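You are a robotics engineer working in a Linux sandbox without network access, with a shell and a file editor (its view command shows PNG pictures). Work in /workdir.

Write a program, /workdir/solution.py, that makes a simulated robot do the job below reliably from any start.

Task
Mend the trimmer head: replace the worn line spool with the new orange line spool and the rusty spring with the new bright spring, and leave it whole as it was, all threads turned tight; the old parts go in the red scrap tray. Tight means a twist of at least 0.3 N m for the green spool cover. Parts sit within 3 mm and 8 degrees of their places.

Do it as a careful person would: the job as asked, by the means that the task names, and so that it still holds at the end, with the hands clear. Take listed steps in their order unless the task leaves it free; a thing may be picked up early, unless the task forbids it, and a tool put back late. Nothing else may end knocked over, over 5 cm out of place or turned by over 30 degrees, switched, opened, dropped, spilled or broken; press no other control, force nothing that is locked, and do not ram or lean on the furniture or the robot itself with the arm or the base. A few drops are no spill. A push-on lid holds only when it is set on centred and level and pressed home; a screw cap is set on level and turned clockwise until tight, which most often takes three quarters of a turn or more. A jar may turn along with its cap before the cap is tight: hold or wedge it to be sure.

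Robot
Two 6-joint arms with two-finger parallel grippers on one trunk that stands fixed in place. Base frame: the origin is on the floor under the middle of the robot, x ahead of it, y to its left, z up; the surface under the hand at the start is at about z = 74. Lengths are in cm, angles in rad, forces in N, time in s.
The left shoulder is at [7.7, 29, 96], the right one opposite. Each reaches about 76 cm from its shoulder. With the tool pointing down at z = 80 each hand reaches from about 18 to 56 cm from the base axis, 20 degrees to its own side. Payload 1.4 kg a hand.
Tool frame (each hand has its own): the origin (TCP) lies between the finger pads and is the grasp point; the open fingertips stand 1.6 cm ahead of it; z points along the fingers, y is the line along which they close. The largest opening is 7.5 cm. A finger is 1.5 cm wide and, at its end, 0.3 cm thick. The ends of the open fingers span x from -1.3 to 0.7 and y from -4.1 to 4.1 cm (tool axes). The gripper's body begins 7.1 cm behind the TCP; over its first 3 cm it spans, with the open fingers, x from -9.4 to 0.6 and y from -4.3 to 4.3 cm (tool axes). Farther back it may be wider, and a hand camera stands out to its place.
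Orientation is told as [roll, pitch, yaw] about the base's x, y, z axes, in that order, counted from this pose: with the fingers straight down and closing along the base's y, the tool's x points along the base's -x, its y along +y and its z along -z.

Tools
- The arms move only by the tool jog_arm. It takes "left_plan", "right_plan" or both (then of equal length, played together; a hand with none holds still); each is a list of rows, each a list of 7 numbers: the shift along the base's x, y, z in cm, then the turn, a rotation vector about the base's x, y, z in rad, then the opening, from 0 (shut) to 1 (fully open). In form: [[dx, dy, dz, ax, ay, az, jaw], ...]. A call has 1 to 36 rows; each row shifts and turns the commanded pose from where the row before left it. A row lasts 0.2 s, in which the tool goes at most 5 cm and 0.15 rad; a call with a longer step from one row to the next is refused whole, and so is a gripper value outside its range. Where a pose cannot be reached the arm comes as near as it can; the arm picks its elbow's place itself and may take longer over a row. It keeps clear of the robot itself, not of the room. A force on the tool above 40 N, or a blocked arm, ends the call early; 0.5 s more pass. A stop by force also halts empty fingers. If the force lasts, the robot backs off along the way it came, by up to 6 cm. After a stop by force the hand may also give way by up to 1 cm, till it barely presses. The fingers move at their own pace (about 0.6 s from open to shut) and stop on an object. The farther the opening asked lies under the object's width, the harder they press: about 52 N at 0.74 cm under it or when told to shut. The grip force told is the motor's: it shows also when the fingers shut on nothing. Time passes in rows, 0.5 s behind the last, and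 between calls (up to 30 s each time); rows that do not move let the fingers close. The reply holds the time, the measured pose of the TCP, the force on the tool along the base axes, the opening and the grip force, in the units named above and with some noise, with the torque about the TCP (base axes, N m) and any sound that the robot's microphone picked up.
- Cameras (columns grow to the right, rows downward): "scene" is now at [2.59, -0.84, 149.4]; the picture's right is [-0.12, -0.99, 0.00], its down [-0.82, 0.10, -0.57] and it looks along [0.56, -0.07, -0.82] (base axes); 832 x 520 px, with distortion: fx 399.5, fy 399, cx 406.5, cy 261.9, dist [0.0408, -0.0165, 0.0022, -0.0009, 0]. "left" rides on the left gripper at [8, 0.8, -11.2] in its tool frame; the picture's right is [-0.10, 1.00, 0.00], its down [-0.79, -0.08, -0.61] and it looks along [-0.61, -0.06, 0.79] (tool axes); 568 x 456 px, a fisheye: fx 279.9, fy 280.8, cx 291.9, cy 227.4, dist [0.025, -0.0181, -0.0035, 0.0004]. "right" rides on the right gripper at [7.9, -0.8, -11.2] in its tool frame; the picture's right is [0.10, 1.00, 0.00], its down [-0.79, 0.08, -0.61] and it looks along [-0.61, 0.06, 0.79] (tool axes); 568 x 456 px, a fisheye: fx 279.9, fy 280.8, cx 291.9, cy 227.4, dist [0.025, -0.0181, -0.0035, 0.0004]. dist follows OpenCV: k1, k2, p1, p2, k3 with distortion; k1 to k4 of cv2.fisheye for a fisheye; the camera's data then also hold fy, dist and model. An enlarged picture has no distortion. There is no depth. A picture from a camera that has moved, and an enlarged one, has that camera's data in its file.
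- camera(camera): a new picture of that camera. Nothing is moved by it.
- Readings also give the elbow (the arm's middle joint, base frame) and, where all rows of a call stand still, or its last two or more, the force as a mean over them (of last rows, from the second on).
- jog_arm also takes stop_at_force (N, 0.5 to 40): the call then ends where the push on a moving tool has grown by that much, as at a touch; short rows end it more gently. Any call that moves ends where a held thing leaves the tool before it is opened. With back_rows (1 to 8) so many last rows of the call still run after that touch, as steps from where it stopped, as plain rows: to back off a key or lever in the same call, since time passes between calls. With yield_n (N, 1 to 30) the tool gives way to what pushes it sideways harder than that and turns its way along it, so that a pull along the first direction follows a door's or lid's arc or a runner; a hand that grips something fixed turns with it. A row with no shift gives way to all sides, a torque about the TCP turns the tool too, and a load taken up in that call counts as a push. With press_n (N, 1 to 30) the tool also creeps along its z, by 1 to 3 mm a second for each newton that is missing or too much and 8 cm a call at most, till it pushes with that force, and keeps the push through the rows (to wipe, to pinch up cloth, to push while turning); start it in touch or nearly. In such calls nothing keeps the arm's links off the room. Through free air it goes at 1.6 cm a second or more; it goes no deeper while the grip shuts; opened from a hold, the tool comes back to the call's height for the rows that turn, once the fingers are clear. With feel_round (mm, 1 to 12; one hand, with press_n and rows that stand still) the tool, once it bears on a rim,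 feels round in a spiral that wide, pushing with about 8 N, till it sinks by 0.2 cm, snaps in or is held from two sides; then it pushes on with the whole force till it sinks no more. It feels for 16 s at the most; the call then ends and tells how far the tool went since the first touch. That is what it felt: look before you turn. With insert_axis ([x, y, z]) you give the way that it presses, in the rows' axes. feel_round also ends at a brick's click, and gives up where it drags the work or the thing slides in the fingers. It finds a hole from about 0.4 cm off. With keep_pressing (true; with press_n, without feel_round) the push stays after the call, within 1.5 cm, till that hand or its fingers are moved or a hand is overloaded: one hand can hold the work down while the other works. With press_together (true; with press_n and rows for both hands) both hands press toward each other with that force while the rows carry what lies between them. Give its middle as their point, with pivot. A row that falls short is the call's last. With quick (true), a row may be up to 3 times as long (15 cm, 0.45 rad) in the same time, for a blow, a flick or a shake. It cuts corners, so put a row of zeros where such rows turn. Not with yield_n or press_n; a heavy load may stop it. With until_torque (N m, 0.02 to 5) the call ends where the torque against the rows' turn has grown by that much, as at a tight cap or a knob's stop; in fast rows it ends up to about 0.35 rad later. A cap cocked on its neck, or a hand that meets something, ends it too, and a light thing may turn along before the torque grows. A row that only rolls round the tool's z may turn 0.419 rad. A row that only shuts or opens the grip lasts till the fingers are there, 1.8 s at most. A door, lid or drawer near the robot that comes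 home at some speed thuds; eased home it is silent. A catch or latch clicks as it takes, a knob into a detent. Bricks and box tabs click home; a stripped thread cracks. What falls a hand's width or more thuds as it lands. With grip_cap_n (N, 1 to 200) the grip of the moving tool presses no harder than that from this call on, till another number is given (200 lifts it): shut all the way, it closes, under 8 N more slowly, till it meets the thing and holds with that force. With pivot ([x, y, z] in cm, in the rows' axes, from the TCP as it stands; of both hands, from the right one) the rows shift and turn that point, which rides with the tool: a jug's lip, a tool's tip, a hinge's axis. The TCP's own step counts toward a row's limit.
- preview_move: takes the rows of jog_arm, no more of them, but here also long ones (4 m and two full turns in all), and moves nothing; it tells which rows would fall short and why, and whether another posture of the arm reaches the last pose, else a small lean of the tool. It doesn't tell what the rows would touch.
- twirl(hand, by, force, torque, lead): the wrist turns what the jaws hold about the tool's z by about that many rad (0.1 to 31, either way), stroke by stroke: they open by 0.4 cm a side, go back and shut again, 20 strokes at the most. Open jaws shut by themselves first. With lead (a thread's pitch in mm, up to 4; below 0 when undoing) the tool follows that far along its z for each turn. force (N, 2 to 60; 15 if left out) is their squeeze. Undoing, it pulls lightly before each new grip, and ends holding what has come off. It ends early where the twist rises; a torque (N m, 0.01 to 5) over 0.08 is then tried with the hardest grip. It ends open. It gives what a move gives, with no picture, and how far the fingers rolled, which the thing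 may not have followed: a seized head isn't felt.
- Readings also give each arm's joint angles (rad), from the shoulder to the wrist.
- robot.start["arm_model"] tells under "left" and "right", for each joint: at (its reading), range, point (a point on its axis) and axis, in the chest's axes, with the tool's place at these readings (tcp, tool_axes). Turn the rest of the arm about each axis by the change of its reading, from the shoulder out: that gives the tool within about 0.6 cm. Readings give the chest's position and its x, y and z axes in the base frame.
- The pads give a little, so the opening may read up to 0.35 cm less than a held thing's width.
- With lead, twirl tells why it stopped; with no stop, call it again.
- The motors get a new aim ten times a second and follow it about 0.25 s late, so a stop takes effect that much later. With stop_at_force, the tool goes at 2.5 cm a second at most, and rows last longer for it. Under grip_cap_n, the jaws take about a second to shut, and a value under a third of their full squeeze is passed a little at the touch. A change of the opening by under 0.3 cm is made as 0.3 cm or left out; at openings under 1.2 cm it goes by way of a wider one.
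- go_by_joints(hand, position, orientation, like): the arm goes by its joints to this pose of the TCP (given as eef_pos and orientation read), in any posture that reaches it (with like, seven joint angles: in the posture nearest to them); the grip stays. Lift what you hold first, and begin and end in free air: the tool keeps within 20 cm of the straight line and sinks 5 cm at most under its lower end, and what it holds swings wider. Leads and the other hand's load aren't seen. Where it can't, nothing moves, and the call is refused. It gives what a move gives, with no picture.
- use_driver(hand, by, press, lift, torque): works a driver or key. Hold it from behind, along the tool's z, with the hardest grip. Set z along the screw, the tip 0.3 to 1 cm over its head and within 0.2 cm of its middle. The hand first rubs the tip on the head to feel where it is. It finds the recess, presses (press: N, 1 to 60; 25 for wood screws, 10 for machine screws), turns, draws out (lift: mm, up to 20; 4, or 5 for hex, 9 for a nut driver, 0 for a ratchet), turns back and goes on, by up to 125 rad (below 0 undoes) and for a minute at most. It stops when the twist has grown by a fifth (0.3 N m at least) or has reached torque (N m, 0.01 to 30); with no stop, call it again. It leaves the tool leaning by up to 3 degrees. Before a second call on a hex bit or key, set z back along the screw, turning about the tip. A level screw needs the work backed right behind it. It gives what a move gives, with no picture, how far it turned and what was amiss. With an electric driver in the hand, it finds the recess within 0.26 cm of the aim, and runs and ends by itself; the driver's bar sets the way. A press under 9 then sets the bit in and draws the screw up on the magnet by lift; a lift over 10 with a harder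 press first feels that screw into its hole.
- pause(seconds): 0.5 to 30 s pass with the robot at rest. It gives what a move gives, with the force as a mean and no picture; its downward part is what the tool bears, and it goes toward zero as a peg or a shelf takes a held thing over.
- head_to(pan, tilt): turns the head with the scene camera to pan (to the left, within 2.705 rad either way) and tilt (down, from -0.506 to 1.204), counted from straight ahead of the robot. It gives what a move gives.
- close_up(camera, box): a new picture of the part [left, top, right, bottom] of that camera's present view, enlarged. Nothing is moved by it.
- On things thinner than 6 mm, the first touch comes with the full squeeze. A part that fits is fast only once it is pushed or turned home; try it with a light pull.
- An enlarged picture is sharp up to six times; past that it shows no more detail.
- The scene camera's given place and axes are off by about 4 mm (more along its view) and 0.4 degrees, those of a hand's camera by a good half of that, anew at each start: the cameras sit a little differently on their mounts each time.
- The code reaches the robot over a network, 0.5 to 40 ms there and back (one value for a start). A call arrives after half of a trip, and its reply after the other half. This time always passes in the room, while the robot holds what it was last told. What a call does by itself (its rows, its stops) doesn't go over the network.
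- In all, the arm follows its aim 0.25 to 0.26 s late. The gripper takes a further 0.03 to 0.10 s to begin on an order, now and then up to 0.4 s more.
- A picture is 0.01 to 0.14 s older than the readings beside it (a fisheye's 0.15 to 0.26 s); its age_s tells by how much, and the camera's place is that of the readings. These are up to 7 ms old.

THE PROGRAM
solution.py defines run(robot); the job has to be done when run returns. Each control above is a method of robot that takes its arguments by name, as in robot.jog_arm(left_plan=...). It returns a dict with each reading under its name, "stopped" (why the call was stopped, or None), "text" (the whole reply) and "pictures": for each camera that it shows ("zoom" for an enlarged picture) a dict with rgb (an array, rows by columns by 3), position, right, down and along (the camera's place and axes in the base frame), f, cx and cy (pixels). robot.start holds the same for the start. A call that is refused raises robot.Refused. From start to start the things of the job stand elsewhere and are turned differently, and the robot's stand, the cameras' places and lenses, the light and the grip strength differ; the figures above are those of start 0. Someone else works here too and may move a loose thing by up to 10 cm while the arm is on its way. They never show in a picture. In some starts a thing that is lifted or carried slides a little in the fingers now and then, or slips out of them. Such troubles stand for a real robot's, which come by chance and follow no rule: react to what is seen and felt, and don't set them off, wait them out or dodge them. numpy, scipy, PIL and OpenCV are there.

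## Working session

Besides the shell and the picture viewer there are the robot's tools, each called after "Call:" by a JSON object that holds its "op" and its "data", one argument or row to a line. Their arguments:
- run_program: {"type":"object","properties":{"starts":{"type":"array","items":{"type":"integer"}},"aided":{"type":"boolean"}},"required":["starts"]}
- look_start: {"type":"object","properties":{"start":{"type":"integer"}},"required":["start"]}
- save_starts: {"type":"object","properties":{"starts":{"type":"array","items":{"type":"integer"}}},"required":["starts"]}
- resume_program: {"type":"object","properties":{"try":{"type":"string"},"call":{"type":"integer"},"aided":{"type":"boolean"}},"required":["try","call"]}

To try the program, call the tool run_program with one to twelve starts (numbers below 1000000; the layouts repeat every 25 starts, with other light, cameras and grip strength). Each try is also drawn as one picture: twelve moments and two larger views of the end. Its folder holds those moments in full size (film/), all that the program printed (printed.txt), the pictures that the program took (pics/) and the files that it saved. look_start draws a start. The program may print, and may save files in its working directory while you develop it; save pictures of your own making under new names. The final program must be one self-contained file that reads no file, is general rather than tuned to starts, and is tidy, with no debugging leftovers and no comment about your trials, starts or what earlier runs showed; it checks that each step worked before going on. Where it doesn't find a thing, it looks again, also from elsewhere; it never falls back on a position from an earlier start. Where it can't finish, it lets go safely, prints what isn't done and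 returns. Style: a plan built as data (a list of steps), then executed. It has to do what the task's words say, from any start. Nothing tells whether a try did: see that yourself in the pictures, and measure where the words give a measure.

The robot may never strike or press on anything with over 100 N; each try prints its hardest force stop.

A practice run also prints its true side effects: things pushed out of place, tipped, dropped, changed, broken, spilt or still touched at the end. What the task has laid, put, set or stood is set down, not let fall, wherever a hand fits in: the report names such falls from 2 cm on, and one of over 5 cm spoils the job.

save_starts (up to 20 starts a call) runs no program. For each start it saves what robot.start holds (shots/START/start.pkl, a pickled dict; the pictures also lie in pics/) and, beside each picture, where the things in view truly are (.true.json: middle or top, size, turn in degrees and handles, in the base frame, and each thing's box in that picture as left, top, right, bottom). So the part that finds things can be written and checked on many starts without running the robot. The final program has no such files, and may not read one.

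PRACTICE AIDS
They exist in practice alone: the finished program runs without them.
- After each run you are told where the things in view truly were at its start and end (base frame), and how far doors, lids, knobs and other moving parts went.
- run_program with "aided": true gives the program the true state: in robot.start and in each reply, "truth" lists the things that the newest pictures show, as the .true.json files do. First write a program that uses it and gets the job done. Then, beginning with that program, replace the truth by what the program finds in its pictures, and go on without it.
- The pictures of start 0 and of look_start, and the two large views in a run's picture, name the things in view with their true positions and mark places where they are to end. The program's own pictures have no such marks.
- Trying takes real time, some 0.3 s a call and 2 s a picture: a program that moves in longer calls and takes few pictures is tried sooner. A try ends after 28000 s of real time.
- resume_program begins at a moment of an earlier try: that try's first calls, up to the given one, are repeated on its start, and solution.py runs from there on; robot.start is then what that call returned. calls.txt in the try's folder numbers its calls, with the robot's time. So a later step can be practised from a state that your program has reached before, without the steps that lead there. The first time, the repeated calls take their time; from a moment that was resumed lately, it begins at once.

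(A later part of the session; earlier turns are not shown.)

```bash
cd /workdir/dev && cat s1.py s2.py
```

```text
"""Mends the trimmer head: cover off, old spool and spring to the scrap tray, new ones in, cover on tight.

Lengths are in cm, angles in rad. A thing's pose is that of the middle of its foot, with z along its axis.
Things are found by fitting their shapes to pictures. The head's board is the landmark on which each hand
corrects its readings before close work. The plan stands at the end of the file.
"""
from contextlib import suppress
from dataclasses import dataclass, replace
from functools import partial
from itertools import islice, product
from typing import Callable

import cv2
import numpy as np
from scipy.ndimage import gaussian_filter1d
from scipy.spatial.transform import Rotation

DEG = np.pi / 180
UP = np.array([0.0, 0.0, 1.0])
FINGERS_DOWN = np.diag([-1.0, 1.0, -1.0])


class Trouble(Exception):
    """What is seen or felt is not what the step needs."""


# ---------------------------------------------------------------- geometry

def unit(v):
    return v / (np.linalg.norm(v, axis=-1, keepdims=True) + 1e-12)


def rotation(vector):
    return Rotation.from_rotvec(vector).as_matrix()


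def rotation_vector(matrix):
    return Rotation.from_matrix(matrix).as_rotvec()


def radial(angle):
    return np.stack([np.cos(angle), np.sin(angle), np.zeros_like(angle)], axis=-1)


def circle(count):
    return radial(np.linspace(0, 2 * np.pi, count, endpoint=False))


def apart(a, b):
    """The distance as seen from above."""
    return np.linalg.norm((a - b)[..., :2], axis=-1)


class Pose:
    def __init__(self, p=(0, 0, 0), R=np.eye(3)):
        self.p, self.R = np.array(p, float), R

    def __matmul__(self, other):
        return Pose(self.p + self.R @ other.p, self.R @ other.R)

    def inverse(self):
        return Pose(-self.p @ self.R, self.R.T)

    def place(self, points):
        return self.p + np.asarray(points) @ self.R.T

    def local(self, points):
        return (points - self.p) @ self.R

    def raised(self, by):
        return Pose(self.p + by * UP, self.R)

    def spun(self, angle):
        return Pose(self.p, self.R @ rotation(angle * UP))

    def aligned(self, other):
        """This pose, brought to the other's place and axis by the smallest turn."""
        normal = np.cross(self.R[:, 2], other.R[:, 2])
        angle = np.arctan2(np.linalg.norm(normal), self.R[:, 2] @ other.R[:, 2])
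        return Pose(other.p, rotation(angle * unit(normal)) @ self.R)

    def way_to(self, other):
        return other.p - self.p, rotation_vector(other.R @ self.R.T)

    def line_to(self, other, shares):
        shift, turn = self.way_to(other)
        return [Pose(self.p + k * shift, rotation(k * turn) @ self.R) for k in shares]

    @property
    def tilt(self):
        return np.arccos(np.clip(self.R[2, 2], -1, 1))


def tool_axes(yaw, lean):
    """The fingers point down, leaning toward the direction yaw."""
    return rotation(yaw * UP) @ rotation([0, -lean, 0]) @ FINGERS_DOWN


# ---------------------------------------------------------------- cameras and colours

class View:
    """A picture with its camera's model; frame carries the camera's given pose into the frame worked in."""

    def __init__(self, picture, frame):
        axes = np.column_stack([picture['right'], picture['down'], picture['along']])
        self.pose = frame @ Pose(picture['position'], rotation(rotation_vector(axes)))
        self.rgb = np.asarray(picture['rgb'], np.float32)
        self.size = np.array(self.rgb.shape[1::-1])
        self.focal = np.array([picture['f'], picture.get('fy', picture['f'])])
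        self.middle = np.array([picture['cx'], picture['cy']])
        self.fisheye = picture.get('model') == 'fisheye'
        self.dist = picture.get('dist', np.zeros(5))

    def project(self, points):
        x, y, z = np.moveaxis(self.pose.local(points), -1, 0)
        k = self.dist
        if self.fisheye:
            r = np.hypot(x, y) + 1e-9
            t = np.minimum(np.arctan2(r, z), 1.5)
            s = t * (1 + k[0] * t**2 + k[1] * t**4 + k[2] * t**6 + k[3] * t**8) / r
            u, v = x * s, y * s
        else:
            a, b = x / np.maximum(z, 0.1), y / np.maximum(z, 0.1)
            r = np.minimum(a * a + b * b, 2.5)
            s = 1 + k[0] * r + k[1] * r**2 + k[4] * r**3
            u = a * s + 2 * k[2] * a * b + k[3] * (r + 2 * a * a)
            v = b * s + 2 * k[3] * a * b + k[2] * (r + 2 * b * b)
        return np.stack([u, v], axis=-1) * self.focal + self.middle

    def sample(self, points, image=None):
        """What the picture shows at a grid of points; zero outside of it."""
        pixels = self.project(points).astype(np.float32)
        return cv2.remap(self.rgb if image is None else image, pixels, None, cv2.INTER_LINEAR)

    def at_level(self, point, z):
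        """The point at height z on the same line of sight."""
        ray = point - self.pose.p
        return self.pose.p + ray * (z - self.pose.p[2]) / ray[2]

    def scale(self, point):
        """Pixels to the centimetre at the point."""
        return self.focal[0] / np.linalg.norm(point - self.pose.p)


class Camera:
    """The scene camera, or the one that rides on the given arm."""

    def __init__(self, robot, name, arm=None):
        self.robot, self.name, self.arm = robot, name, arm
        self.lens = None

    def carrier(self):
        """The pose of what carries the camera, at rest: as read and as corrected."""
        if self.arm is None:
            return Pose(), Pose()
        self.arm.rest()
        return self.arm.read, self.arm.pose

    def picture(self):
        read, pose = self.carrier()
        picture = self.robot.camera(camera=self.name)['pictures'][self.name]
        self.lens = View(picture, read.inverse())
        return View(picture, pose @ read.inverse())

    def close_up(self, point, radius):
        if self.lens is None:
            self.picture()
        read, pose = self.carrier()
        point = pose.local(point)
        half = self.lens.focal[0] * np.arctan2(radius, np.linalg.norm(point - self.lens.pose.p))
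        box = np.clip(self.lens.project(point) + [[-half], [half]], 0, self.lens.size).astype(int)
        if np.min(box[1] - box[0]) < half:
            raise Trouble(f'the place is out of view of the {self.name} camera')
        picture = self.robot.close_up(camera=self.name, box=box.ravel().tolist())['pictures']['zoom']
        return View(picture, pose @ read.inverse())


def ramp(x, none, full):
    return np.clip((x - none) / (full - none), 0, 1)


def tint(rgb):
    """The log ratios red to green and green to blue, which shade leaves alone."""
    red, green, blue = np.moveaxis(np.log(rgb + 6.0), -1, 0)
    return red - green, green - blue


def is_mat(rgb):
    rg, gb = tint(rgb)
    return ramp(rg, -0.08, -0.2) * ramp(gb, 0.35, 0.2)


def is_wood(rgb):
    rg, gb = tint(rgb)
    return ramp(rg, 0.0, 0.08) * ramp(rg, 0.55, 0.4) * ramp(gb, 0.05, 0.12) * ramp(gb, 0.9, 0.7)


def is_green(rgb):
    rg, gb = tint(rgb)
    return ramp(rg, 0.02, -0.08) * ramp(gb, 0.35, 0.6)


def is_orange(rgb):
    rg, gb = tint(rgb)
    return ramp(rg + gb, 0.75, 1.0) * ramp(rg, 0.02, 0.12) * ramp(gb - 0.35 * rg, 0.0, 0.15)


def is_red(rgb):
    rg, gb = tint(rgb)
    return ramp(rg, 0.4, 0.6) * ramp(gb - 0.35 * rg, 0.1, -0.02)


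def is_grey(rgb):
    rg, gb = tint(rgb)
    return ramp(rg, -0.16, -0.08) * ramp(rg + gb, 0.45, 0.3) * ramp(rgb.mean(axis=-1), 25, 45)


def is_rust(rgb):
    rg, gb = tint(rgb)
    return ramp(rg, 0.2, 0.35) * ramp(gb, 0.2, 0.35)


def is_steel(rgb):
    return 1 - is_rust(rgb)


# ---------------------------------------------------------------- shapes and how they are fitted

def edge_offsets(view, pixels, normals, reach, border):
    """How far along each normal an edge lies whose two colours suit border, and how clear it is."""
    gap = 4
    steps = np.arange(-reach - gap, reach + gap + 1)
    grid = pixels[:, None] + normals[:, None] * steps[:, None]
    beside = (normals[:, ::-1] * [1, -1])[:, None]
    strips = np.mean([cv2.remap(view.rgb, (grid + k * beside).astype(np.float32), None, cv2.INTER_LINEAR)
                      for k in range(-2, 3)], axis=0)
    slope = np.linalg.norm(gaussian_filter1d(strips, 1.0, axis=1, order=1), axis=2)[:, gap:-gap]
    strips = gaussian_filter1d(strips, 1.0, axis=1)
    seen = np.all((grid > 2) & (grid < view.size - 3), axis=2)
    fits = border(strips[:, :-2 * gap], strips[:, 2 * gap:]) * seen[:, :-2 * gap] * seen[:, 2 * gap:]
    peak = np.zeros(slope.shape, bool)
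    peak[:, 1:-1] = (slope[:, 1:-1] >= slope[:, :-2]) & (slope[:, 1:-1] > slope[:, 2:])
    rows = np.arange(len(pixels))
    best = np.clip((peak * fits * np.sqrt(slope)).argmax(axis=1), 1, 2 * reach - 1)
    before, at, after = (slope[rows, best + k] for k in (-1, 0, 1))
    fraction = np.clip(0.5 * (before - after) / np.minimum(before - 2 * at + after, -1e-6), -0.5, 0.5)
    return best - reach + fraction, peak[rows, best] * ramp(fits[rows, best], 0.2, 0.6) * ramp(at, 1.5, 5)


class Solid:
    """A shape that is fitted by its outline. The match is the share of the outline that is seen."""

    LEAST_MATCH, GOOD_MATCH = 0.25, 0.65
    RAY = 0.08 * np.sinh(np.linspace(-5.5, 5.5, 121))

    def outline(self, eye):
        """The points where the sight from eye grazes the shape, and the outward directions there."""
        points, tangents = self.edges(eye)
        sight = unit(points - eye)
        across = unit(np.cross(sight, tangents))
        rays = points[:, None] + sight[:, None] * self.RAY[:, None]
        one, other = (self.holds(rays + k * across[:, None]).any(axis=1) for k in (0.015, -0.015))
        return points[one != other], np.where(one[:, None], -across, across)[one != other]

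    def fit(self, view, colour, guess, slack, tilt):
        """The pose, within about slack and tilt of the guess, that best explains the picture; and its match."""
        pose = guess
        prior = 1 / np.square([slack, slack, slack, tilt, tilt, self.SPIN_SLACK])
        widest = np.clip(self.SEARCH * slack * view.scale(guess.p), 20, 220)
        for reach in np.r_[widest, widest, np.geomspace(widest, 4, 8)].round().astype(int):
            points, outward = self.outline(pose.local(view.pose.p))
            pixels = view.project(pose.place(points))
            normals = unit(view.project(pose.place(points + 0.01 * outward)) - pixels)
            offset, clear = edge_offsets(view, pixels, normals, reach, partial(self.border, colour))
            edge = pixels + normals * offset[:, None]
            for scatter in (reach, reach / 3, reach / 6):
                placed = pose.place(points)
                pixels = view.project(placed)
                miss = np.sum((edge - pixels) * normals, axis=1)
                by_shift = 100 * np.column_stack([np.sum((view.project(placed + 0.01 * e) - pixels) * normals, axis=1)
                                                  for e in np.eye(3)])
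                slopes = np.hstack([by_shift, np.cross(placed - pose.p, by_shift)])
                weighted = slopes.T * clear / ((1 + (miss / scatter) ** 2) * min(3 * scatter, 20)) ** 2
                step = np.linalg.solve(weighted @ slopes + np.diag(prior),
                                       weighted @ miss - prior * np.concatenate(guess.way_to(pose)))
                pose = Pose(pose.p + step[:3], rotation(step[3:]) @ pose.R)
            if np.linalg.norm(pose.p - guess.p) > 5 * slack:
                return guess, 0.0
        return pose, np.mean((clear > 0.3) & (np.abs(miss - slopes @ step) < 2))


class Lathe(Solid):
    """A solid of revolution; the profile lists radius and height from the foot up."""

    SEARCH, SPIN_SLACK = 2, 0.001
    FALLEN = [rotation(tilt * DEG * axis) for tilt, count in ((25, 6), (55, 8), (90, 12), (125, 8), (180, 1))
              for axis in circle(count)]

    def __init__(self, *profile):
        self.r, self.z = np.array(profile, float).T
        self.z += 1e-6 * np.arange(len(profile))
        self.radius, self.height = self.r.max(), self.z[-1]
        self.footprint = np.full(2, 2 * self.radius)
        self.skin = np.vstack([r * circle(12) + z * UP for r, z in zip([0.5 * self.r[0], *self.r], [0, *self.z])])

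    @staticmethod
    def border(colour, inner, outer):
        darker = ramp((outer.sum(axis=-1) + 20) / (inner.sum(axis=-1) + 20), 0.6, 0.45)
        return colour(inner) * np.maximum(1 - colour(outer), darker * is_grey(inner))

    def holds(self, points, margin=0.0):
        x, y, z = np.moveaxis(points, -1, 0)
        within = np.hypot(x, y) < np.interp(z - margin, self.z, self.r) + margin
        return within & (z > self.z[0] - margin) & (z < self.height + margin)

    def edges(self, eye):
        points, tangents = [], []
        for r, z in zip(self.r, self.z):
            ring = circle(int(120 * r / self.radius))
            points.append(r * ring + z * UP)
            tangents.append(np.cross(UP, ring))
        for r0, z0, r1, z1 in zip(self.r, self.z, self.r[1:], self.z[1:]):
            cosine = (r0 + (r1 - r0) * (eye[2] - z0) / (z1 - z0)) / (np.hypot(*eye[:2]) + 1e-9)
            count = max(1, int(19 * np.hypot(r1 - r0, z1 - z0) / self.radius))
            for side in (-1, 1) if abs(cosine) < 1 else ():
                out = radial(np.arctan2(eye[1], eye[0]) + side * np.arccos(cosine))
                along = (r1 - r0) * out + (z1 - z0) * UP
                points.append(r0 * out + z0 * UP + along * (np.arange(count)[:, None] + 0.5) / count)
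                tangents.append(np.tile(along, (count, 1)))
        return np.vstack(points), np.vstack(tangents)


class Block(Solid):
    """A box that stands on the mat, longest along its y."""

    SEARCH, SPIN_SLACK = 5, 0.08
    FALLEN = []

    def __init__(self, depth, length, height, floor=0.0):
        self.low, self.high = np.array([-depth / 2, -length / 2, floor]), np.array([depth / 2, length / 2, height])
        self.radius, self.height = np.hypot(depth, length) / 2, height
        self.footprint = np.array([depth, length])

    @staticmethod
    def border(colour, inner, outer):
        return colour(inner) * is_mat(outer)

    def holds(self, points, margin=0.0):
        return np.maximum(self.low - points, points - self.high).max(axis=-1) < margin

    def edges(self, eye):
        points, tangents = [], []
        for k, one, other in product(range(3), (self.low, self.high), (self.low, self.high)):
            along = np.arange(self.low[k] + 0.3, self.high[k] - 0.29, 0.25)
            points.append(np.roll(np.column_stack([along, 0 * along + other[k - 2], 0 * along + one[k - 1]]), k, 1))
            tangents.append(np.tile(np.eye(3)[k], (len(along), 1)))
        return np.vstack(points), np.vstack(tangents)


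def edge_field(rgb):
    """Each pixel's edge direction as a doubled angle, with a length that saturates with the contrast."""
    soft = cv2.GaussianBlur(np.sqrt(rgb), (0, 0), 0.8)
    gx, gy = cv2.Sobel(soft, -1, 1, 0) / 8, cv2.Sobel(soft, -1, 0, 1) / 8
    xx, yy, xy = (gx * gx).sum(axis=2), (gy * gy).sum(axis=2), (gx * gy).sum(axis=2)
    size = np.sqrt(xx + yy) + 1e-6
    return np.dstack([xx - yy, 2 * xy]) / (size * (size + 0.4))[..., None]


class Coil(Lathe):
    """A right-handed spring with closed ends. The match is how well the picture's edges run along its wire."""

    LEAST_MATCH, GOOD_MATCH = 0.2, 0.33
    FALLEN = [rotation(np.pi / 2 * axis) for axis in circle(12)[:6]]
    STAGES = (  # blur, poses kept, variations of each, rounds, stride along the wire
        (0.08, 200, 6, 4, 4), (0.035, 160, 9, 8, 4), (0.022, 40, 18, 10, 2), (0.014, 8, 36, 10, 1), (0.008, 2, 60, 14, 1))

    def __init__(self, radius, height, wire, pitch, turns):
        super().__init__((radius, 0), (radius, height))
        turn = np.linspace(-turns / 2, turns / 2, 30 * turns)
        end = height / 2 - 1.25 * wire
        self.line = (radius - wire) * radial(2 * np.pi * turn) + np.clip(pitch * turn, -end, end)[:, None] * UP
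        self.tangent = unit(np.gradient(self.line, axis=0))
        self.wire, self.pitch = wire, pitch

    def apparent_size(self, view, centres, turns):
        rays = centres - view.pose.p
        end_on = np.abs(np.sum(unit(rays) * turns[..., 2], axis=-1))
        area = np.pi * self.radius**2 * end_on + 2 * self.radius * self.height * np.sqrt(1 - end_on**2)
        return np.sqrt(area) / np.linalg.norm(rays, axis=-1)

    def matches(self, view, field, centres, turns, stride):
        to_camera = (view.pose.R.T @ turns).transpose(0, 2, 1)
        points = self.line[::stride] @ to_camera + view.pose.local(centres)[:, None]
        tangents = self.tangent[::stride] @ to_camera
        flat = points[..., :2] / points[..., 2:]
        normals = unit((tangents[..., :2] - flat * tangents[..., 2:])[..., ::-1] * [1, -1])
        nx, ny = np.moveaxis(normals, -1, 0)
        sides = [(flat + k * normals / points[..., 2:]) * view.focal + view.middle for k in (-self.wire, self.wire)]
        found = sum(cv2.remap(field, pixels.astype(np.float32), None, cv2.INTER_LINEAR) for pixels in sides)
        return np.mean(found[..., 0] * (nx * nx - ny * ny) / 2 + found[..., 1] * nx * ny, axis=1)

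    def fit(self, view, colour, guess, slack, tilt):
        """A search from coarse to fine that keeps the best of many trial poses. It needs an enlarged picture."""
        noise = np.random.default_rng(0).normal
        centre = guess.place(self.height / 2 * UP)
        sight, field = unit(centre - view.pose.p), edge_field(view.rgb)

        def varied(centres, turns, count, across, along, tip, spin, screw):
            centres, turns = np.repeat(centres, count, 0), np.repeat(turns, count, 0)
            n = len(centres)
            shift = noise(size=(n, 3)) * across
            shift += (noise(size=n) * along - shift @ sight)[:, None] * sight
            screwed = noise(size=(n, 1)) * screw * (np.arange(n)[:, None] % 3 == 0)
            spun = noise(size=(n, 1)) * spin + 2 * np.pi * screwed
            return (centres + shift + screwed * self.pitch * turns[:, :, 2],
                    turns @ rotation(noise(size=(n, 3)) * [tip, tip, 0]) @ rotation(spun * UP))

        def rated(centres, turns, soft, stride):
            sunk = (centres - centre) @ sight / slack
            tipped = np.linalg.norm(turns[:, :, 2] - guess.R[:, 2], axis=1) / tilt
            size = self.apparent_size(view, centres, turns) / self.apparent_size(view, centre, guess.R)
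            return size * self.matches(view, soft, centres, turns, stride) - 0.004 * sunk**2 - 0.01 * tipped**2

        centres, turns = varied(centre[None], guess.R[None], 5000, slack, slack / 2, tilt / 2, 10, 0)
        for blur, keep, count, rounds, stride in self.STAGES:
            soft = cv2.GaussianBlur(field, (0, 0), max(0.5, blur * view.scale(centre)))
            score = rated(centres, turns, soft, stride)
            best = np.argsort(-score)[:keep]
            centres, turns, score = centres[best], turns[best], score[best]
            for size in (blur + 0.005) * np.geomspace(1, 0.4, rounds):
                new_centres, new_turns = varied(centres, turns, count, 0.6 * size, 5 * size, 0.4 * size, 5 * size, 0.8)
                new_score = rated(new_centres, new_turns, soft, stride)
                top = new_score.reshape(keep, count).argmax(axis=1) + np.arange(keep) * count
                better = new_score[top] > score
                top = top[better]
                centres[better], turns[better], score[better] = new_centres[top], new_turns[top], new_score[top]
        middle = Pose(centres[score.argmax()], turns[score.argmax()])
        coloured = np.mean(colour(view.sample(middle.place(self.line)[None]))) > 0.5
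        return middle @ Pose(-self.height / 2 * UP), score.max() * coloured


# ---------------------------------------------------------------- the things of the job

TABLE_HEIGHT = 74.0             # roughly; it is measured on the board
COVER_HOME = 4.6                # height of the cover's foot over the table when it is screwed down
PINCH, TIP_PINCH = 0.6, 1.05    # how far ahead of the TCP the fingers pinch: as a rule, and close to the ground


@dataclass(frozen=True, eq=False)
class Thing:
    name: str
    shape: Solid
    colour: Callable

    def middle(self, pose):
        return pose.place(self.shape.height / 2 * UP)

    def fit(self, view, guess, slack=0.8, tilt=0.07):
        """Its pose near the guess, or None where the picture does not show it there."""
        pose, match = self.shape.fit(view, self.colour, guess, slack, tilt)
        return pose if match >= self.shape.LEAST_MATCH else None


@dataclass(frozen=True, eq=False)
class Part(Thing):
    grip_height: float      # of the point over the foot that the fingers pinch
    grip_width: float
    opening: float          # of the fingers round it
    squeeze: float          # N
    entry: float            # height of the foot over the table where the part meets the head
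    seat: float             # and where it rests in it

    def grip(self, lean, pinch=PINCH):
        """By its sides, with the fingers leaning by so many degrees from its axis."""
        tool = Pose(self.grip_height * UP, tool_axes(0, lean * DEG)) @ Pose(-pinch * UP)
        return Grip(self, tool, self.grip_width, self.opening)

    def grips_when_fallen(self):
        leans = sorted(range(-90, 91, 10), key=lambda lean: abs(lean - 25))
        if self.shape is not SPRING:
            return [self.grip(lean) for lean in leans]
        middle, length = Pose(self.middle(Pose())), self.shape.height
        by_ends = [middle @ Pose(R=rotation([side * np.pi / 2, 0, 0])) @ Pose(-TIP_PINCH * UP) for side in (-1, 1)]
        return [self.grip(lean, TIP_PINCH) for lean in leans] + [Grip(self, tool, length, 4.6) for tool in by_ends]

    def alike(self, pose):
        """The poses that come to the same: a lying spring may be stood on either end."""
        if self.shape is SPRING and pose.tilt > 45 * DEG:
            return [pose, pose @ Pose(self.shape.height * UP, rotation([np.pi, 0, 0]))]
        return [pose]

    def resting(self, point, axes):
        """Its pose when it rests over the point with these axes."""
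        turned = Pose(R=axes)
        return Pose(point - self.middle(turned) * [1, 1, 0] - turned.place(self.shape.skin)[:, 2].min() * UP, axes)


@dataclass(frozen=True)
class Grip:
    part: Part
    tool: Pose              # in the part's frame
    width: float
    opening: float

    def narrowed(self):
        return replace(self, opening=self.width + 1)


SPOOL = Lathe((3.5, 0), (3.5, 0.29), (3.4, 0.29), (3.4, 2.05), (3.5, 2.05), (3.5, 2.34),
              (1.69, 2.34), (1.69, 5.31), (1.365, 5.78))
SPRING = Coil(radius=0.947, height=2.8, wire=0.08, pitch=0.472, turns=7)
CAP = Lathe((4.4, 0), (4.4, 1.38), (4.32, 1.6), (2.5, 1.6), (2.5, 3.2))
HOUSING, CUP, POST = Lathe((4.1, 1.8), (4.1, 5.85)), Lathe((3.7, 3.2), (3.7, 20)), Lathe((0.7, 3.2), (0.7, 5.0))
TRAY_HOLLOW = Block(14.4, 19.4, 20, floor=0.4)

BOARD = Thing('board of the head', Block(11, 16, 1.8), is_wood)
TRAY = Thing('scrap tray', Block(15, 20, 3), is_red)
COVER = Part('spool cover', CAP, is_green, 2.75, 5.0, 7.5, 40, 7.9, 5.2)
OLD_SPOOL = Part('worn spool', SPOOL, is_grey, 4.45, 3.3, 6.0, 30, 6.0, 3.2)
NEW_SPOOL = Part('orange spool', SPOOL, is_orange, 4.45, 3.3, 6.0, 30, 6.0, 3.2)
OLD_SPRING = Part('rusty spring', SPRING, is_rust, 1.75, 1.8, 3.6, 30, 5.1, 3.2)
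NEW_SPRING = Part('bright spring', SPRING, is_steel, 1.75, 1.8, 3.6, 30, 5.1, 3.2)
PARTS = (COVER, OLD_SPOOL, NEW_SPOOL, OLD_SPRING, NEW_SPRING)
```

```bash
cd /workdir/dev && cat s3.py
```

```text
# ---------------------------------------------------------------- the arms

class Chain:
    """The kinematics of an arm's six moving joints."""

    MOVING = [0, 1, 3, 4, 5, 6]
    LEAST_ELBOW_BEND = 0.4

    def __init__(self, model, chest):
        self.at = np.array(model['at'])[self.MOVING]
        self.low, self.high = (np.array(model['range'])[self.MOVING] + [0.03, -0.03]).T
        self.low[2] = self.LEAST_ELBOW_BEND
        self.points = np.array(model['point'])[self.MOVING] + chest
        self.axes = unit(np.array(model['axis'])[self.MOVING])
        self.tool = Pose(np.add(model['tcp'], chest), rotation(rotation_vector(np.transpose(model['tool_axes']))))

    def bearing(self, point):
        x, y, _ = point - self.points[0]
        return np.arctan2(y, x)

    def forward(self, joints):
        """The tool's pose, and how it changes with each joint."""
        link, axes, points = Pose(), [], []
        for axis, point, angle in zip(self.axes, self.points, joints - self.at):
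            axes.append(link.R @ axis)
            points.append(link.place(point))
            turn = cv2.Rodrigues(axis * angle)[0]
            link = link @ Pose(point - turn @ point, turn)
        tool = link @ self.tool
        return tool, np.hstack([np.cross(axes, tool.p - points), axes]).T

    def inverse(self, pose, joints=None):
        """The joint angles that come nearest to the pose, and whether they reach it."""
        if joints is None:
            joints = np.array([self.bearing(pose.p) * self.axes[0, 2], 0.9, 1.8, 0.6, np.pi / 2, 0])
        weight = np.array([1, 1, 1, 20, 20, 20])
        for _ in range(30):
            tool, slopes = self.forward(joints)
            miss = np.concatenate(tool.way_to(pose)) * weight
            if np.linalg.norm(miss) < 0.01:
                return joints, True
            slopes = slopes * weight[:, None]
            urge = slopes.T @ miss
            slopes = slopes * ~((joints <= self.low) & (urge < 0) | (joints >= self.high) & (urge > 0))
            step = np.linalg.solve(slopes.T @ slopes + np.eye(6), slopes.T @ miss)
            if np.abs(step).max() < 1e-4:
                break
            joints = np.clip(joints + step * min(1, 0.4 / np.abs(step).max()), self.low, self.high)
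        return joints, np.linalg.norm(miss) < 0.05


class Arm:
    """An arm with soft joints. Each joint is aimed ahead of where it is to be by the lag that its friction causes."""

    FRICTION_LAG = np.array([7, 26, 15, 13, 10, 10]) * 1e-3
    WIDEST = 7.5

    def __init__(self, robot, name):
        self.robot, self.name = robot, name
        self.chain = Chain(robot.start['arm_model'][name], robot.start['chest position'])
        self.camera = Camera(robot, name, self)
        self.note(robot.start)
        self.aim, self.lag, self.jaw = self.joints, self.FRICTION_LAG, 1.0
        self.error = Pose(-0.4 * UP)    # the shift and turn from the tool's pose as read to where it is seen
        self.load = None                # the grip on the part that is carried
        self.base = self.chain.points[0] * [1, 1, 0]
        aside = np.sign(self.base[1]) * 50 * DEG
        self.parking = Pose(self.base + 22 * radial(aside) + (TABLE_HEIGHT + 26) * UP, tool_axes(aside, 0))

    def note(self, reply):
        self.posture = dict(position=reply[self.name + '_eef_pos'], orientation=reply[self.name + '_orientation'],
                            like=reply[self.name + '_joint angles'])
        axes = Rotation.from_euler('xyz', self.posture['orientation']).as_matrix() @ FINGERS_DOWN
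        self.read = Pose(self.posture['position'], axes)
        self.joints = self.chain.inverse(self.read, np.array(self.posture['like'])[Chain.MOVING])[0]
        self.width, self.torque = reply[self.name + '_width'], np.array(reply[self.name + '_torque'])

    def corrected(self, read):
        return Pose(read.p + self.error.p, self.error.R @ read.R)

    @property
    def pose(self):
        return self.corrected(self.read)

    def correct(self, pose):
        """Takes it that the tool truly is at this pose."""
        self.error = Pose(pose.p - self.read.p, pose.R @ self.read.R.T)

    def solve(self, pose, near=None):
        return self.chain.inverse(Pose(pose.p - self.error.p, self.error.R.T @ pose.R), near)

    def swing(self, start, end, shares):
        """Poses on the way from start to end on which all joints turn evenly."""
        first, last = self.solve(start)[0], self.solve(end)[0]
        return [self.corrected(self.chain.forward(first + k * (last - first))[0]) for k in shares]

    def can_reach(self, *poses):
        """Whether the arm gets to these poses in turn, with some play in its joints and clear of the robot."""
        spare = np.array([0.05, 0.05, 0.2, 0.05, 0.05, 0.05])
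        for pose in poses:
            joints, reached = self.solve(pose)
            if not reached or np.any((joints < self.chain.low + spare) | (joints > self.chain.high - spare)):
                return False
        way = self.swing(self.pose, poses[0], np.linspace(0, 1, 6)) + list(poses[1:])
        rows = [np.concatenate(a.way_to(b)).tolist() + [self.jaw] for a, b in zip(way, way[1:])]
        return 'fall short' not in self.robot.preview_move(**{self.name + '_plan': rows})['text']

    def rest(self):
        self.note(self.robot.pause(seconds=0.5))

    def relax(self):
        """Aims the motors at where the arm is, whatever their aim was."""
        with suppress(self.robot.Refused):
            reply = self.robot.go_by_joints(hand=self.name, **self.posture)
            self.aim = self.joints
            self.note(reply)

    def play(self, aims, still_rows=1, **options):
        rows, last = [], self.chain.forward(self.aim)[0]
        for aim in aims:
            pose = self.chain.forward(aim)[0]
            shift, turn = last.way_to(pose)
            count = int(max(np.linalg.norm(shift) / 4.9, np.linalg.norm(turn) / 0.145)) + 1
            rows += [(np.r_[shift, turn] / count).tolist() + [self.jaw]] * count
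            last, self.aim = pose, aim
        rows += [[0, 0, 0, 0, 0, 0, self.jaw]] * still_rows
        for k in range(0, len(rows), 36):
            reply = self.robot.jog_arm(**{self.name + '_plan': rows[k:k + 36]}, **options)
            self.note(reply)
            if reply['stopped'] or 'out of reach' in reply['text']:
                self.aim = self.joints
                raise Trouble(f"the {self.name} arm's move ended early: {reply['stopped'] or 'out of reach'}")

    def follow(self, poses):
        """Moves through the poses; gives the way that each joint last ran, or 0 where it hardly did."""
        joints, lead = self.joints, np.clip(self.aim - self.joints, -self.lag, self.lag)
        aims, run = [], np.zeros(6)
        for pose in poses:
            step = self.solve(pose, joints)[0] - joints
            joints, lead = joints + step, np.clip(lead + 8 * step, -self.lag, self.lag)
            run = np.where(run * step >= 0, run + step, step)
            aims.append(np.clip(joints + lead, self.chain.low, self.chain.high))
        self.play(aims, still_rows=2)
        return np.sign(run) * (np.abs(run) > 0.008)

    def slide(self, pose, pace, path=Pose.line_to):
        """A move, eased at both ends, that may end in touch. The pace is in cm a row."""
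        shift, turn = self.pose.way_to(pose)
        count = int(1.3 * max(np.linalg.norm(shift) / pace, np.linalg.norm(turn) / 0.11)) + 2
        phase = np.linspace(0, 2 * np.pi, count + 1)[1:]
        return self.follow(path(self.pose, pose, (phase - 0.6 * np.sin(phase)) / (2 * np.pi)))

    def go(self, pose, pace=3.0, path=Pose.line_to):
        """A move through free air. What it misses by corrects the reckoning of the lag."""
        heading = self.slide(pose, pace, path)
        lead = self.aim - self.joints
        if np.linalg.norm(self.chain.forward(self.aim - np.clip(lead, -self.lag, self.lag))[0].p - self.read.p) > 2:
            self.play([self.joints])
            raise Trouble(f'something holds the {self.name} hand back')
        self.lag = np.clip(self.lag + 0.15 * heading * (lead - heading * self.lag),
                           0.6 * self.FRICTION_LAG, 1.6 * self.FRICTION_LAG)

    def settle(self, pose, within):
        """Nudges the joints until the tool is about that near to the pose. They move in jerks, so it grows lenient."""
        weight = np.array([1, 1, 0.7, 8, 8, 5])
        for allowed in within + 0.015 * np.arange(12):
            shift, turn = self.pose.way_to(pose)
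            if np.linalg.norm(shift * [1, 1, 0.5]) < allowed and np.linalg.norm(turn) < 0.025:
                break
            slopes = self.chain.forward(self.joints)[1] * weight[:, None]
            step = np.linalg.solve(slopes.T @ slopes + 20 * np.eye(6), slopes.T @ (np.r_[shift, turn] * weight))
            lead = self.aim - self.joints
            lead = np.clip(lead + 200 * self.FRICTION_LAG * step, np.minimum(lead, -self.lag), np.maximum(lead, self.lag))
            self.play([np.clip(self.joints + 0.8 * step + lead, self.chain.low, self.chain.high)])

    def has(self, grip):
        return self.jaw == 0 and abs(self.width - grip.width) < 0.45

    def shut(self, grip):
        self.jaw = 0.0
        self.play([], still_rows=3, grip_cap_n=grip.part.squeeze)
        if not self.has(grip):
            self.rest()
        if not self.has(grip):
            raise Trouble(f'the fingers shut to {self.width} cm, not on the {grip.part.name}')

    def open(self, width):
        gripping = self.jaw == 0
        if gripping:
            self.play([self.joints])    # stop pushing first, or the arm springs forward
        self.jaw, self.load = min(width / self.WIDEST, 1.0), None
        self.play([], still_rows=2)
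        if gripping:
            self.relax()


def hand_points(opening):
    """Points that mark the room taken by the fingers, the gripper's body and its camera, in the tool's frame."""
    fingers = [(x * min(1, (2.4 - z) / 3), side * (opening / 2 + 0.3 + 0.15 * (1.6 - z)), z)
               for x, side, z in product((-1.3, 0.7), (-1, 1), np.linspace(1.6, -7.1, 9))]
    body = product(np.linspace(-9.4, 0.6, 5), np.linspace(-4.5, 4.5, 5), (-7.1, -10))
    camera = product((6, 8, 10), (-2.8, 0, 2.8), (-9, -11.2, -13.5))
    return np.array([*fingers, *body, *camera])
```

```bash
cd /workdir/dev && cat s4.py
```

```text
# ---------------------------------------------------------------- what is on the table

CELL = 0.25
PLAN_XY = np.stack(np.meshgrid(np.arange(10, 105, CELL), np.arange(-90, 90, CELL), indexing='ij'), axis=-1)


def disc(width):
    size = 2 * round(width / CELL / 2) + 1
    return cv2.getStructuringElement(cv2.MORPH_ELLIPSE, (size, size))


def wider_than(mask, width):
    return cv2.morphologyEx(mask.astype(np.uint8), cv2.MORPH_OPEN, disc(width))


def patches(mask):
    return cv2.findContours(mask.astype(np.uint8), cv2.RETR_EXTERNAL, cv2.CHAIN_APPROX_SIMPLE)[0]


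def filled(outlines):
    return cv2.drawContours(np.zeros(PLAN_XY.shape[:2], np.uint8), outlines, -1, 1, cv2.FILLED) > 0


def inset(mask):
    """How far each cell lies inside the mask."""
    return CELL * cv2.distanceTransform(mask.astype(np.uint8), cv2.DIST_L2, 5)


class Bench:
    """Finds the things on the table and keeps track of where they stand."""

    def __init__(self, robot):
        self.robot = robot
        self.camera = Camera(robot, 'scene')
        self.known = {}
        self.table = TABLE_HEIGHT
        self.gaze = None
        self.bare = self.worktop = np.ones(PLAN_XY.shape[:2], bool)
        self.clutter = np.zeros(PLAN_XY.shape[:2])  # the height of what has nothing to do with the job

    @property
    def cells(self):
        return np.dstack([PLAN_XY, np.full(PLAN_XY.shape[:2], self.table)])

    def overview(self, pan=0.0):
        if pan != self.gaze:
            self.robot.head_to(pan=pan, tilt=0.95)
            self.robot.pause(seconds=0.5)
            self.gaze = pan
        view = self.camera.picture()
        mat = is_mat(cv2.GaussianBlur(view.sample(self.cells), (0, 0), 1)) > 0.5
        self.bare = cv2.morphologyEx(mat.astype(np.uint8), cv2.MORPH_CLOSE, disc(1.5)) > 0
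        return view

    def map_worktop(self):
        mats = [patch for patch in patches(self.bare) if cv2.contourArea(patch) * CELL**2 > 300]
        if not mats:
            raise Trouble('the table is not to be seen')
        self.worktop = inset(filled([cv2.convexHull(np.vstack(mats))])) > 1

    def map_clutter(self, view):
        """Marks the large things on the mat that are not of the job, such as the leaflet, as steep and tall."""
        plan = view.sample(self.cells)
        other = self.worktop & ~self.bare & (is_green(plan) + is_orange(plan) + is_red(plan) < 0.5)
        other &= ~BOARD.shape.holds(self.known[BOARD].local(self.cells), 2.5)
        other = wider_than(filled(patches(wider_than(other, 1))), 3)
        large = filled([patch for patch in patches(other) if cv2.contourArea(patch) * CELL**2 > 100])
        self.worktop, self.clutter = self.worktop & ~large, np.minimum(4 * inset(large), 30)

    def candidates(self, view, thing):
        """Poses on the table, likeliest first, on whose line of sight the thing may be."""
        if thing.shape is SPRING:
            return self.busy_spots(view)
        mask = (thing.colour(cv2.GaussianBlur(view.sample(self.cells), (0, 0), 1)) > 0.5) & self.worktop
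        found = []
        for patch in patches(wider_than(mask, 1)):
            corners = PLAN_XY[0, 0] + CELL * cv2.boxPoints(cv2.minAreaRect(patch))[:, ::-1]
            short, long = sorted(np.diff(corners[:3], axis=0), key=np.linalg.norm)
            sizes = np.linalg.norm([short, long], axis=1)
            misfit = np.abs(np.log((sizes + CELL) / thing.shape.footprint)).sum()
            yaw = (np.arctan2(short[1], short[0]) + np.pi / 2) % np.pi - np.pi / 2
            if misfit < 1.5:
                found.append((misfit, Pose([*corners.mean(axis=0), self.table], rotation(yaw * UP))))
        return [pose for _, pose in sorted(found, key=lambda pair: pair[0])[:3]]

    def busy_spots(self, view):
        """Where edges crowd on a patch the size of a spring."""
        edges = np.linalg.norm(edge_field(view.rgb), axis=2)
        edges = view.sample(self.cells, cv2.GaussianBlur(edges, (0, 0), 0.7))
        edges = cv2.morphologyEx(cv2.morphologyEx(edges, cv2.MORPH_CLOSE, disc(0.5)), cv2.MORPH_OPEN, disc(1.5))
        busy = cv2.GaussianBlur(edges, (0, 0), 0.6 / CELL) - cv2.GaussianBlur(edges, (0, 0), 2 / CELL)
        busy *= self.worktop * (0.5 + cv2.GaussianBlur(is_mat(view.sample(self.cells)), (0, 0), 2 / CELL) ** 3)
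        peaks = (busy == cv2.dilate(busy, disc(5))) & (busy > 0.015)
        return [Pose(p) for p in self.cells[peaks][np.argsort(-busy[peaks])[:8]]]

    def support(self, thing, point):
        """The height of what the thing would rest on there."""
        if thing in PARTS and BOARD in self.known:
            from_head = apart(point, self.known[BOARD].p)
            if from_head < (CUP.radius if thing.shape is SPRING else 1.5):
                return self.table + thing.seat
            for under, height in ((BOARD, BOARD.shape.height), (TRAY, TRAY_HOLLOW.low[2])):
                if under in self.known and under.shape.holds(self.known[under].local(point) * [1, 1, 0] + UP):
                    return self.table + height
        return self.table

    def inspect(self, camera, thing, guess):
        """Whether a close-up shows the thing near the guess, as guessed or fallen over."""
        view = camera.close_up(thing.middle(guess), thing.shape.radius + 3)
        trials = [(guess, 0.6, 0.03, 1.0), (guess, 1.2, 0.03, 1.0)]
        trials += [(Pose(thing.middle(guess), attitude) @ Pose(-thing.shape.height / 2 * UP), 0.8, 0.3, 0.8)
                   for attitude in thing.shape.FALLEN]
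        pose, match = guess, 0.0
        for trial, slack, tilt, odds in trials:
            other, other_match = thing.shape.fit(view, thing.colour, trial, slack, tilt)
            if odds * other_match > match:
                pose, match = other, odds * other_match
            if match >= thing.shape.GOOD_MATCH:
                break
        if match >= thing.shape.LEAST_MATCH:
            self.record(view, thing, pose)
        return match >= thing.shape.LEAST_MATCH

    def search(self, camera, view, thing):
        """Whether the thing is found in the view."""
        half = thing.shape.height / 2
        for spot in self.candidates(view, thing):
            level = self.support(thing, view.at_level(spot.p, self.table + CUP.z[0] + half))
            level = self.support(thing, view.at_level(spot.p, level + half))
            if self.inspect(camera, thing, Pose(view.at_level(spot.p, level + half) - half * UP, spot.R)):
                return True
        return False

    def confirm(self, thing):
        """Whether the thing is where it was last seen or put."""
        if self.gaze != 0:
            self.overview()
        return thing in self.known and self.inspect(self.camera, thing, self.known[thing])

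    def record(self, view, thing, pose):
        """Notes a sighting. Distance is seen poorly, so a thing that is near its support is put on it."""
        middle = thing.middle(pose)
        if thing is BOARD:
            self.table = pose.p[2]
        if thing in PARTS:
            axes = pose.R if pose.tilt > 5 * DEG else np.eye(3)
            level = thing.middle(thing.resting(self.support(thing, middle) * UP, axes))[2]
        else:
            axes, level = rotation(rotation_vector(pose.R) * UP), self.table + thing.shape.height / 2
        if thing not in PARTS or abs(middle[2] - level) < 1.2:
            middle = view.at_level(middle, level)
        self.known[thing] = Pose(middle, axes) @ Pose(-thing.shape.height / 2 * UP)

    def seat_of(self, part):
        return Pose(self.known[BOARD].p).raised(part.seat)

    def place_of(self, part):
        """'head' or 'mat' where the part stands properly there, 'tray' where it is in the tray, else None."""
        pose = self.known[part]
        if TRAY_HOLLOW.holds(self.known[TRAY].local(part.middle(pose)) + 4 * UP, -0.7 * part.shape.radius):
            return 'tray'
        if pose.tilt < 5 * DEG:
            if np.linalg.norm(pose.p - self.seat_of(part).p) < (0.8 if part is COVER else 0.45):
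                return 'head'
            if abs(pose.p[2] - self.table) < 0.5:
                return 'mat'
        return None

    def blocked(self, points, margin, but=None):
        """Whether any of the points comes within the margin of the table or of something on it."""
        cell = np.clip((points[:, :2] - PLAN_XY[0, 0]) / CELL, 0, np.subtract(self.clutter.shape, 1)).astype(int)
        hit = points[:, 2] < self.table + self.clutter[tuple(cell.T)] + margin
        for thing, pose in self.known.items():
            if thing is not but:
                local = pose.local(points)
                inside = thing.shape.holds(local, margin)
                if thing is TRAY:
                    inside &= ~TRAY_HOLLOW.holds(local, -margin)
                if thing is BOARD:
                    inside |= HOUSING.holds(local, margin) & ~CUP.holds(local, -margin) | POST.holds(local, margin)
                hit |= inside
        return hit.any()

    def room(self, points, part):
        """The gap that the part would leave to the nearest other part, at each of the points."""
        gaps = [apart(points, other.middle(self.known[other])) - other.shape.radius
                for other in PARTS if other is not part and other in self.known]
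        return np.min(gaps, axis=0) - part.shape.radius

    def spots(self, part, place):
        """Where the part can stand in that place, best first."""
        if place == 'head':
            return [self.seat_of(part)]
        if place == 'tray':
            local = np.array(list(product(range(-5, 6), range(-8, 9), [TRAY_HOLLOW.low[2]])))
            points = self.known[TRAY].place(local)
            to_wall = np.min(TRAY_HOLLOW.high[:2] - np.abs(local[:, :2]), axis=1) - part.shape.radius
            room = np.minimum(to_wall, self.room(points, part))
            cost = apart(points, self.known[BOARD].p) - 20 * np.minimum(room, 6 - part.shape.radius)
            usable = room > 0.8
        else:
            points, head = self.cells[::12, ::12].reshape(-1, 3), self.known[BOARD].p
            room = np.minimum(inset(self.bare)[::12, ::12].ravel() - part.shape.radius, self.room(points, part))
            handy = head - 14 * unit(head * [1, 1, 0])
            cost = apart(points, handy) + 0.3 * apart(points, self.known[part].p) - 2 * np.minimum(room, 6)
            usable = room > 3
        return [Pose(p) for p in points[usable][np.argsort(cost[usable])[:25]]]
```

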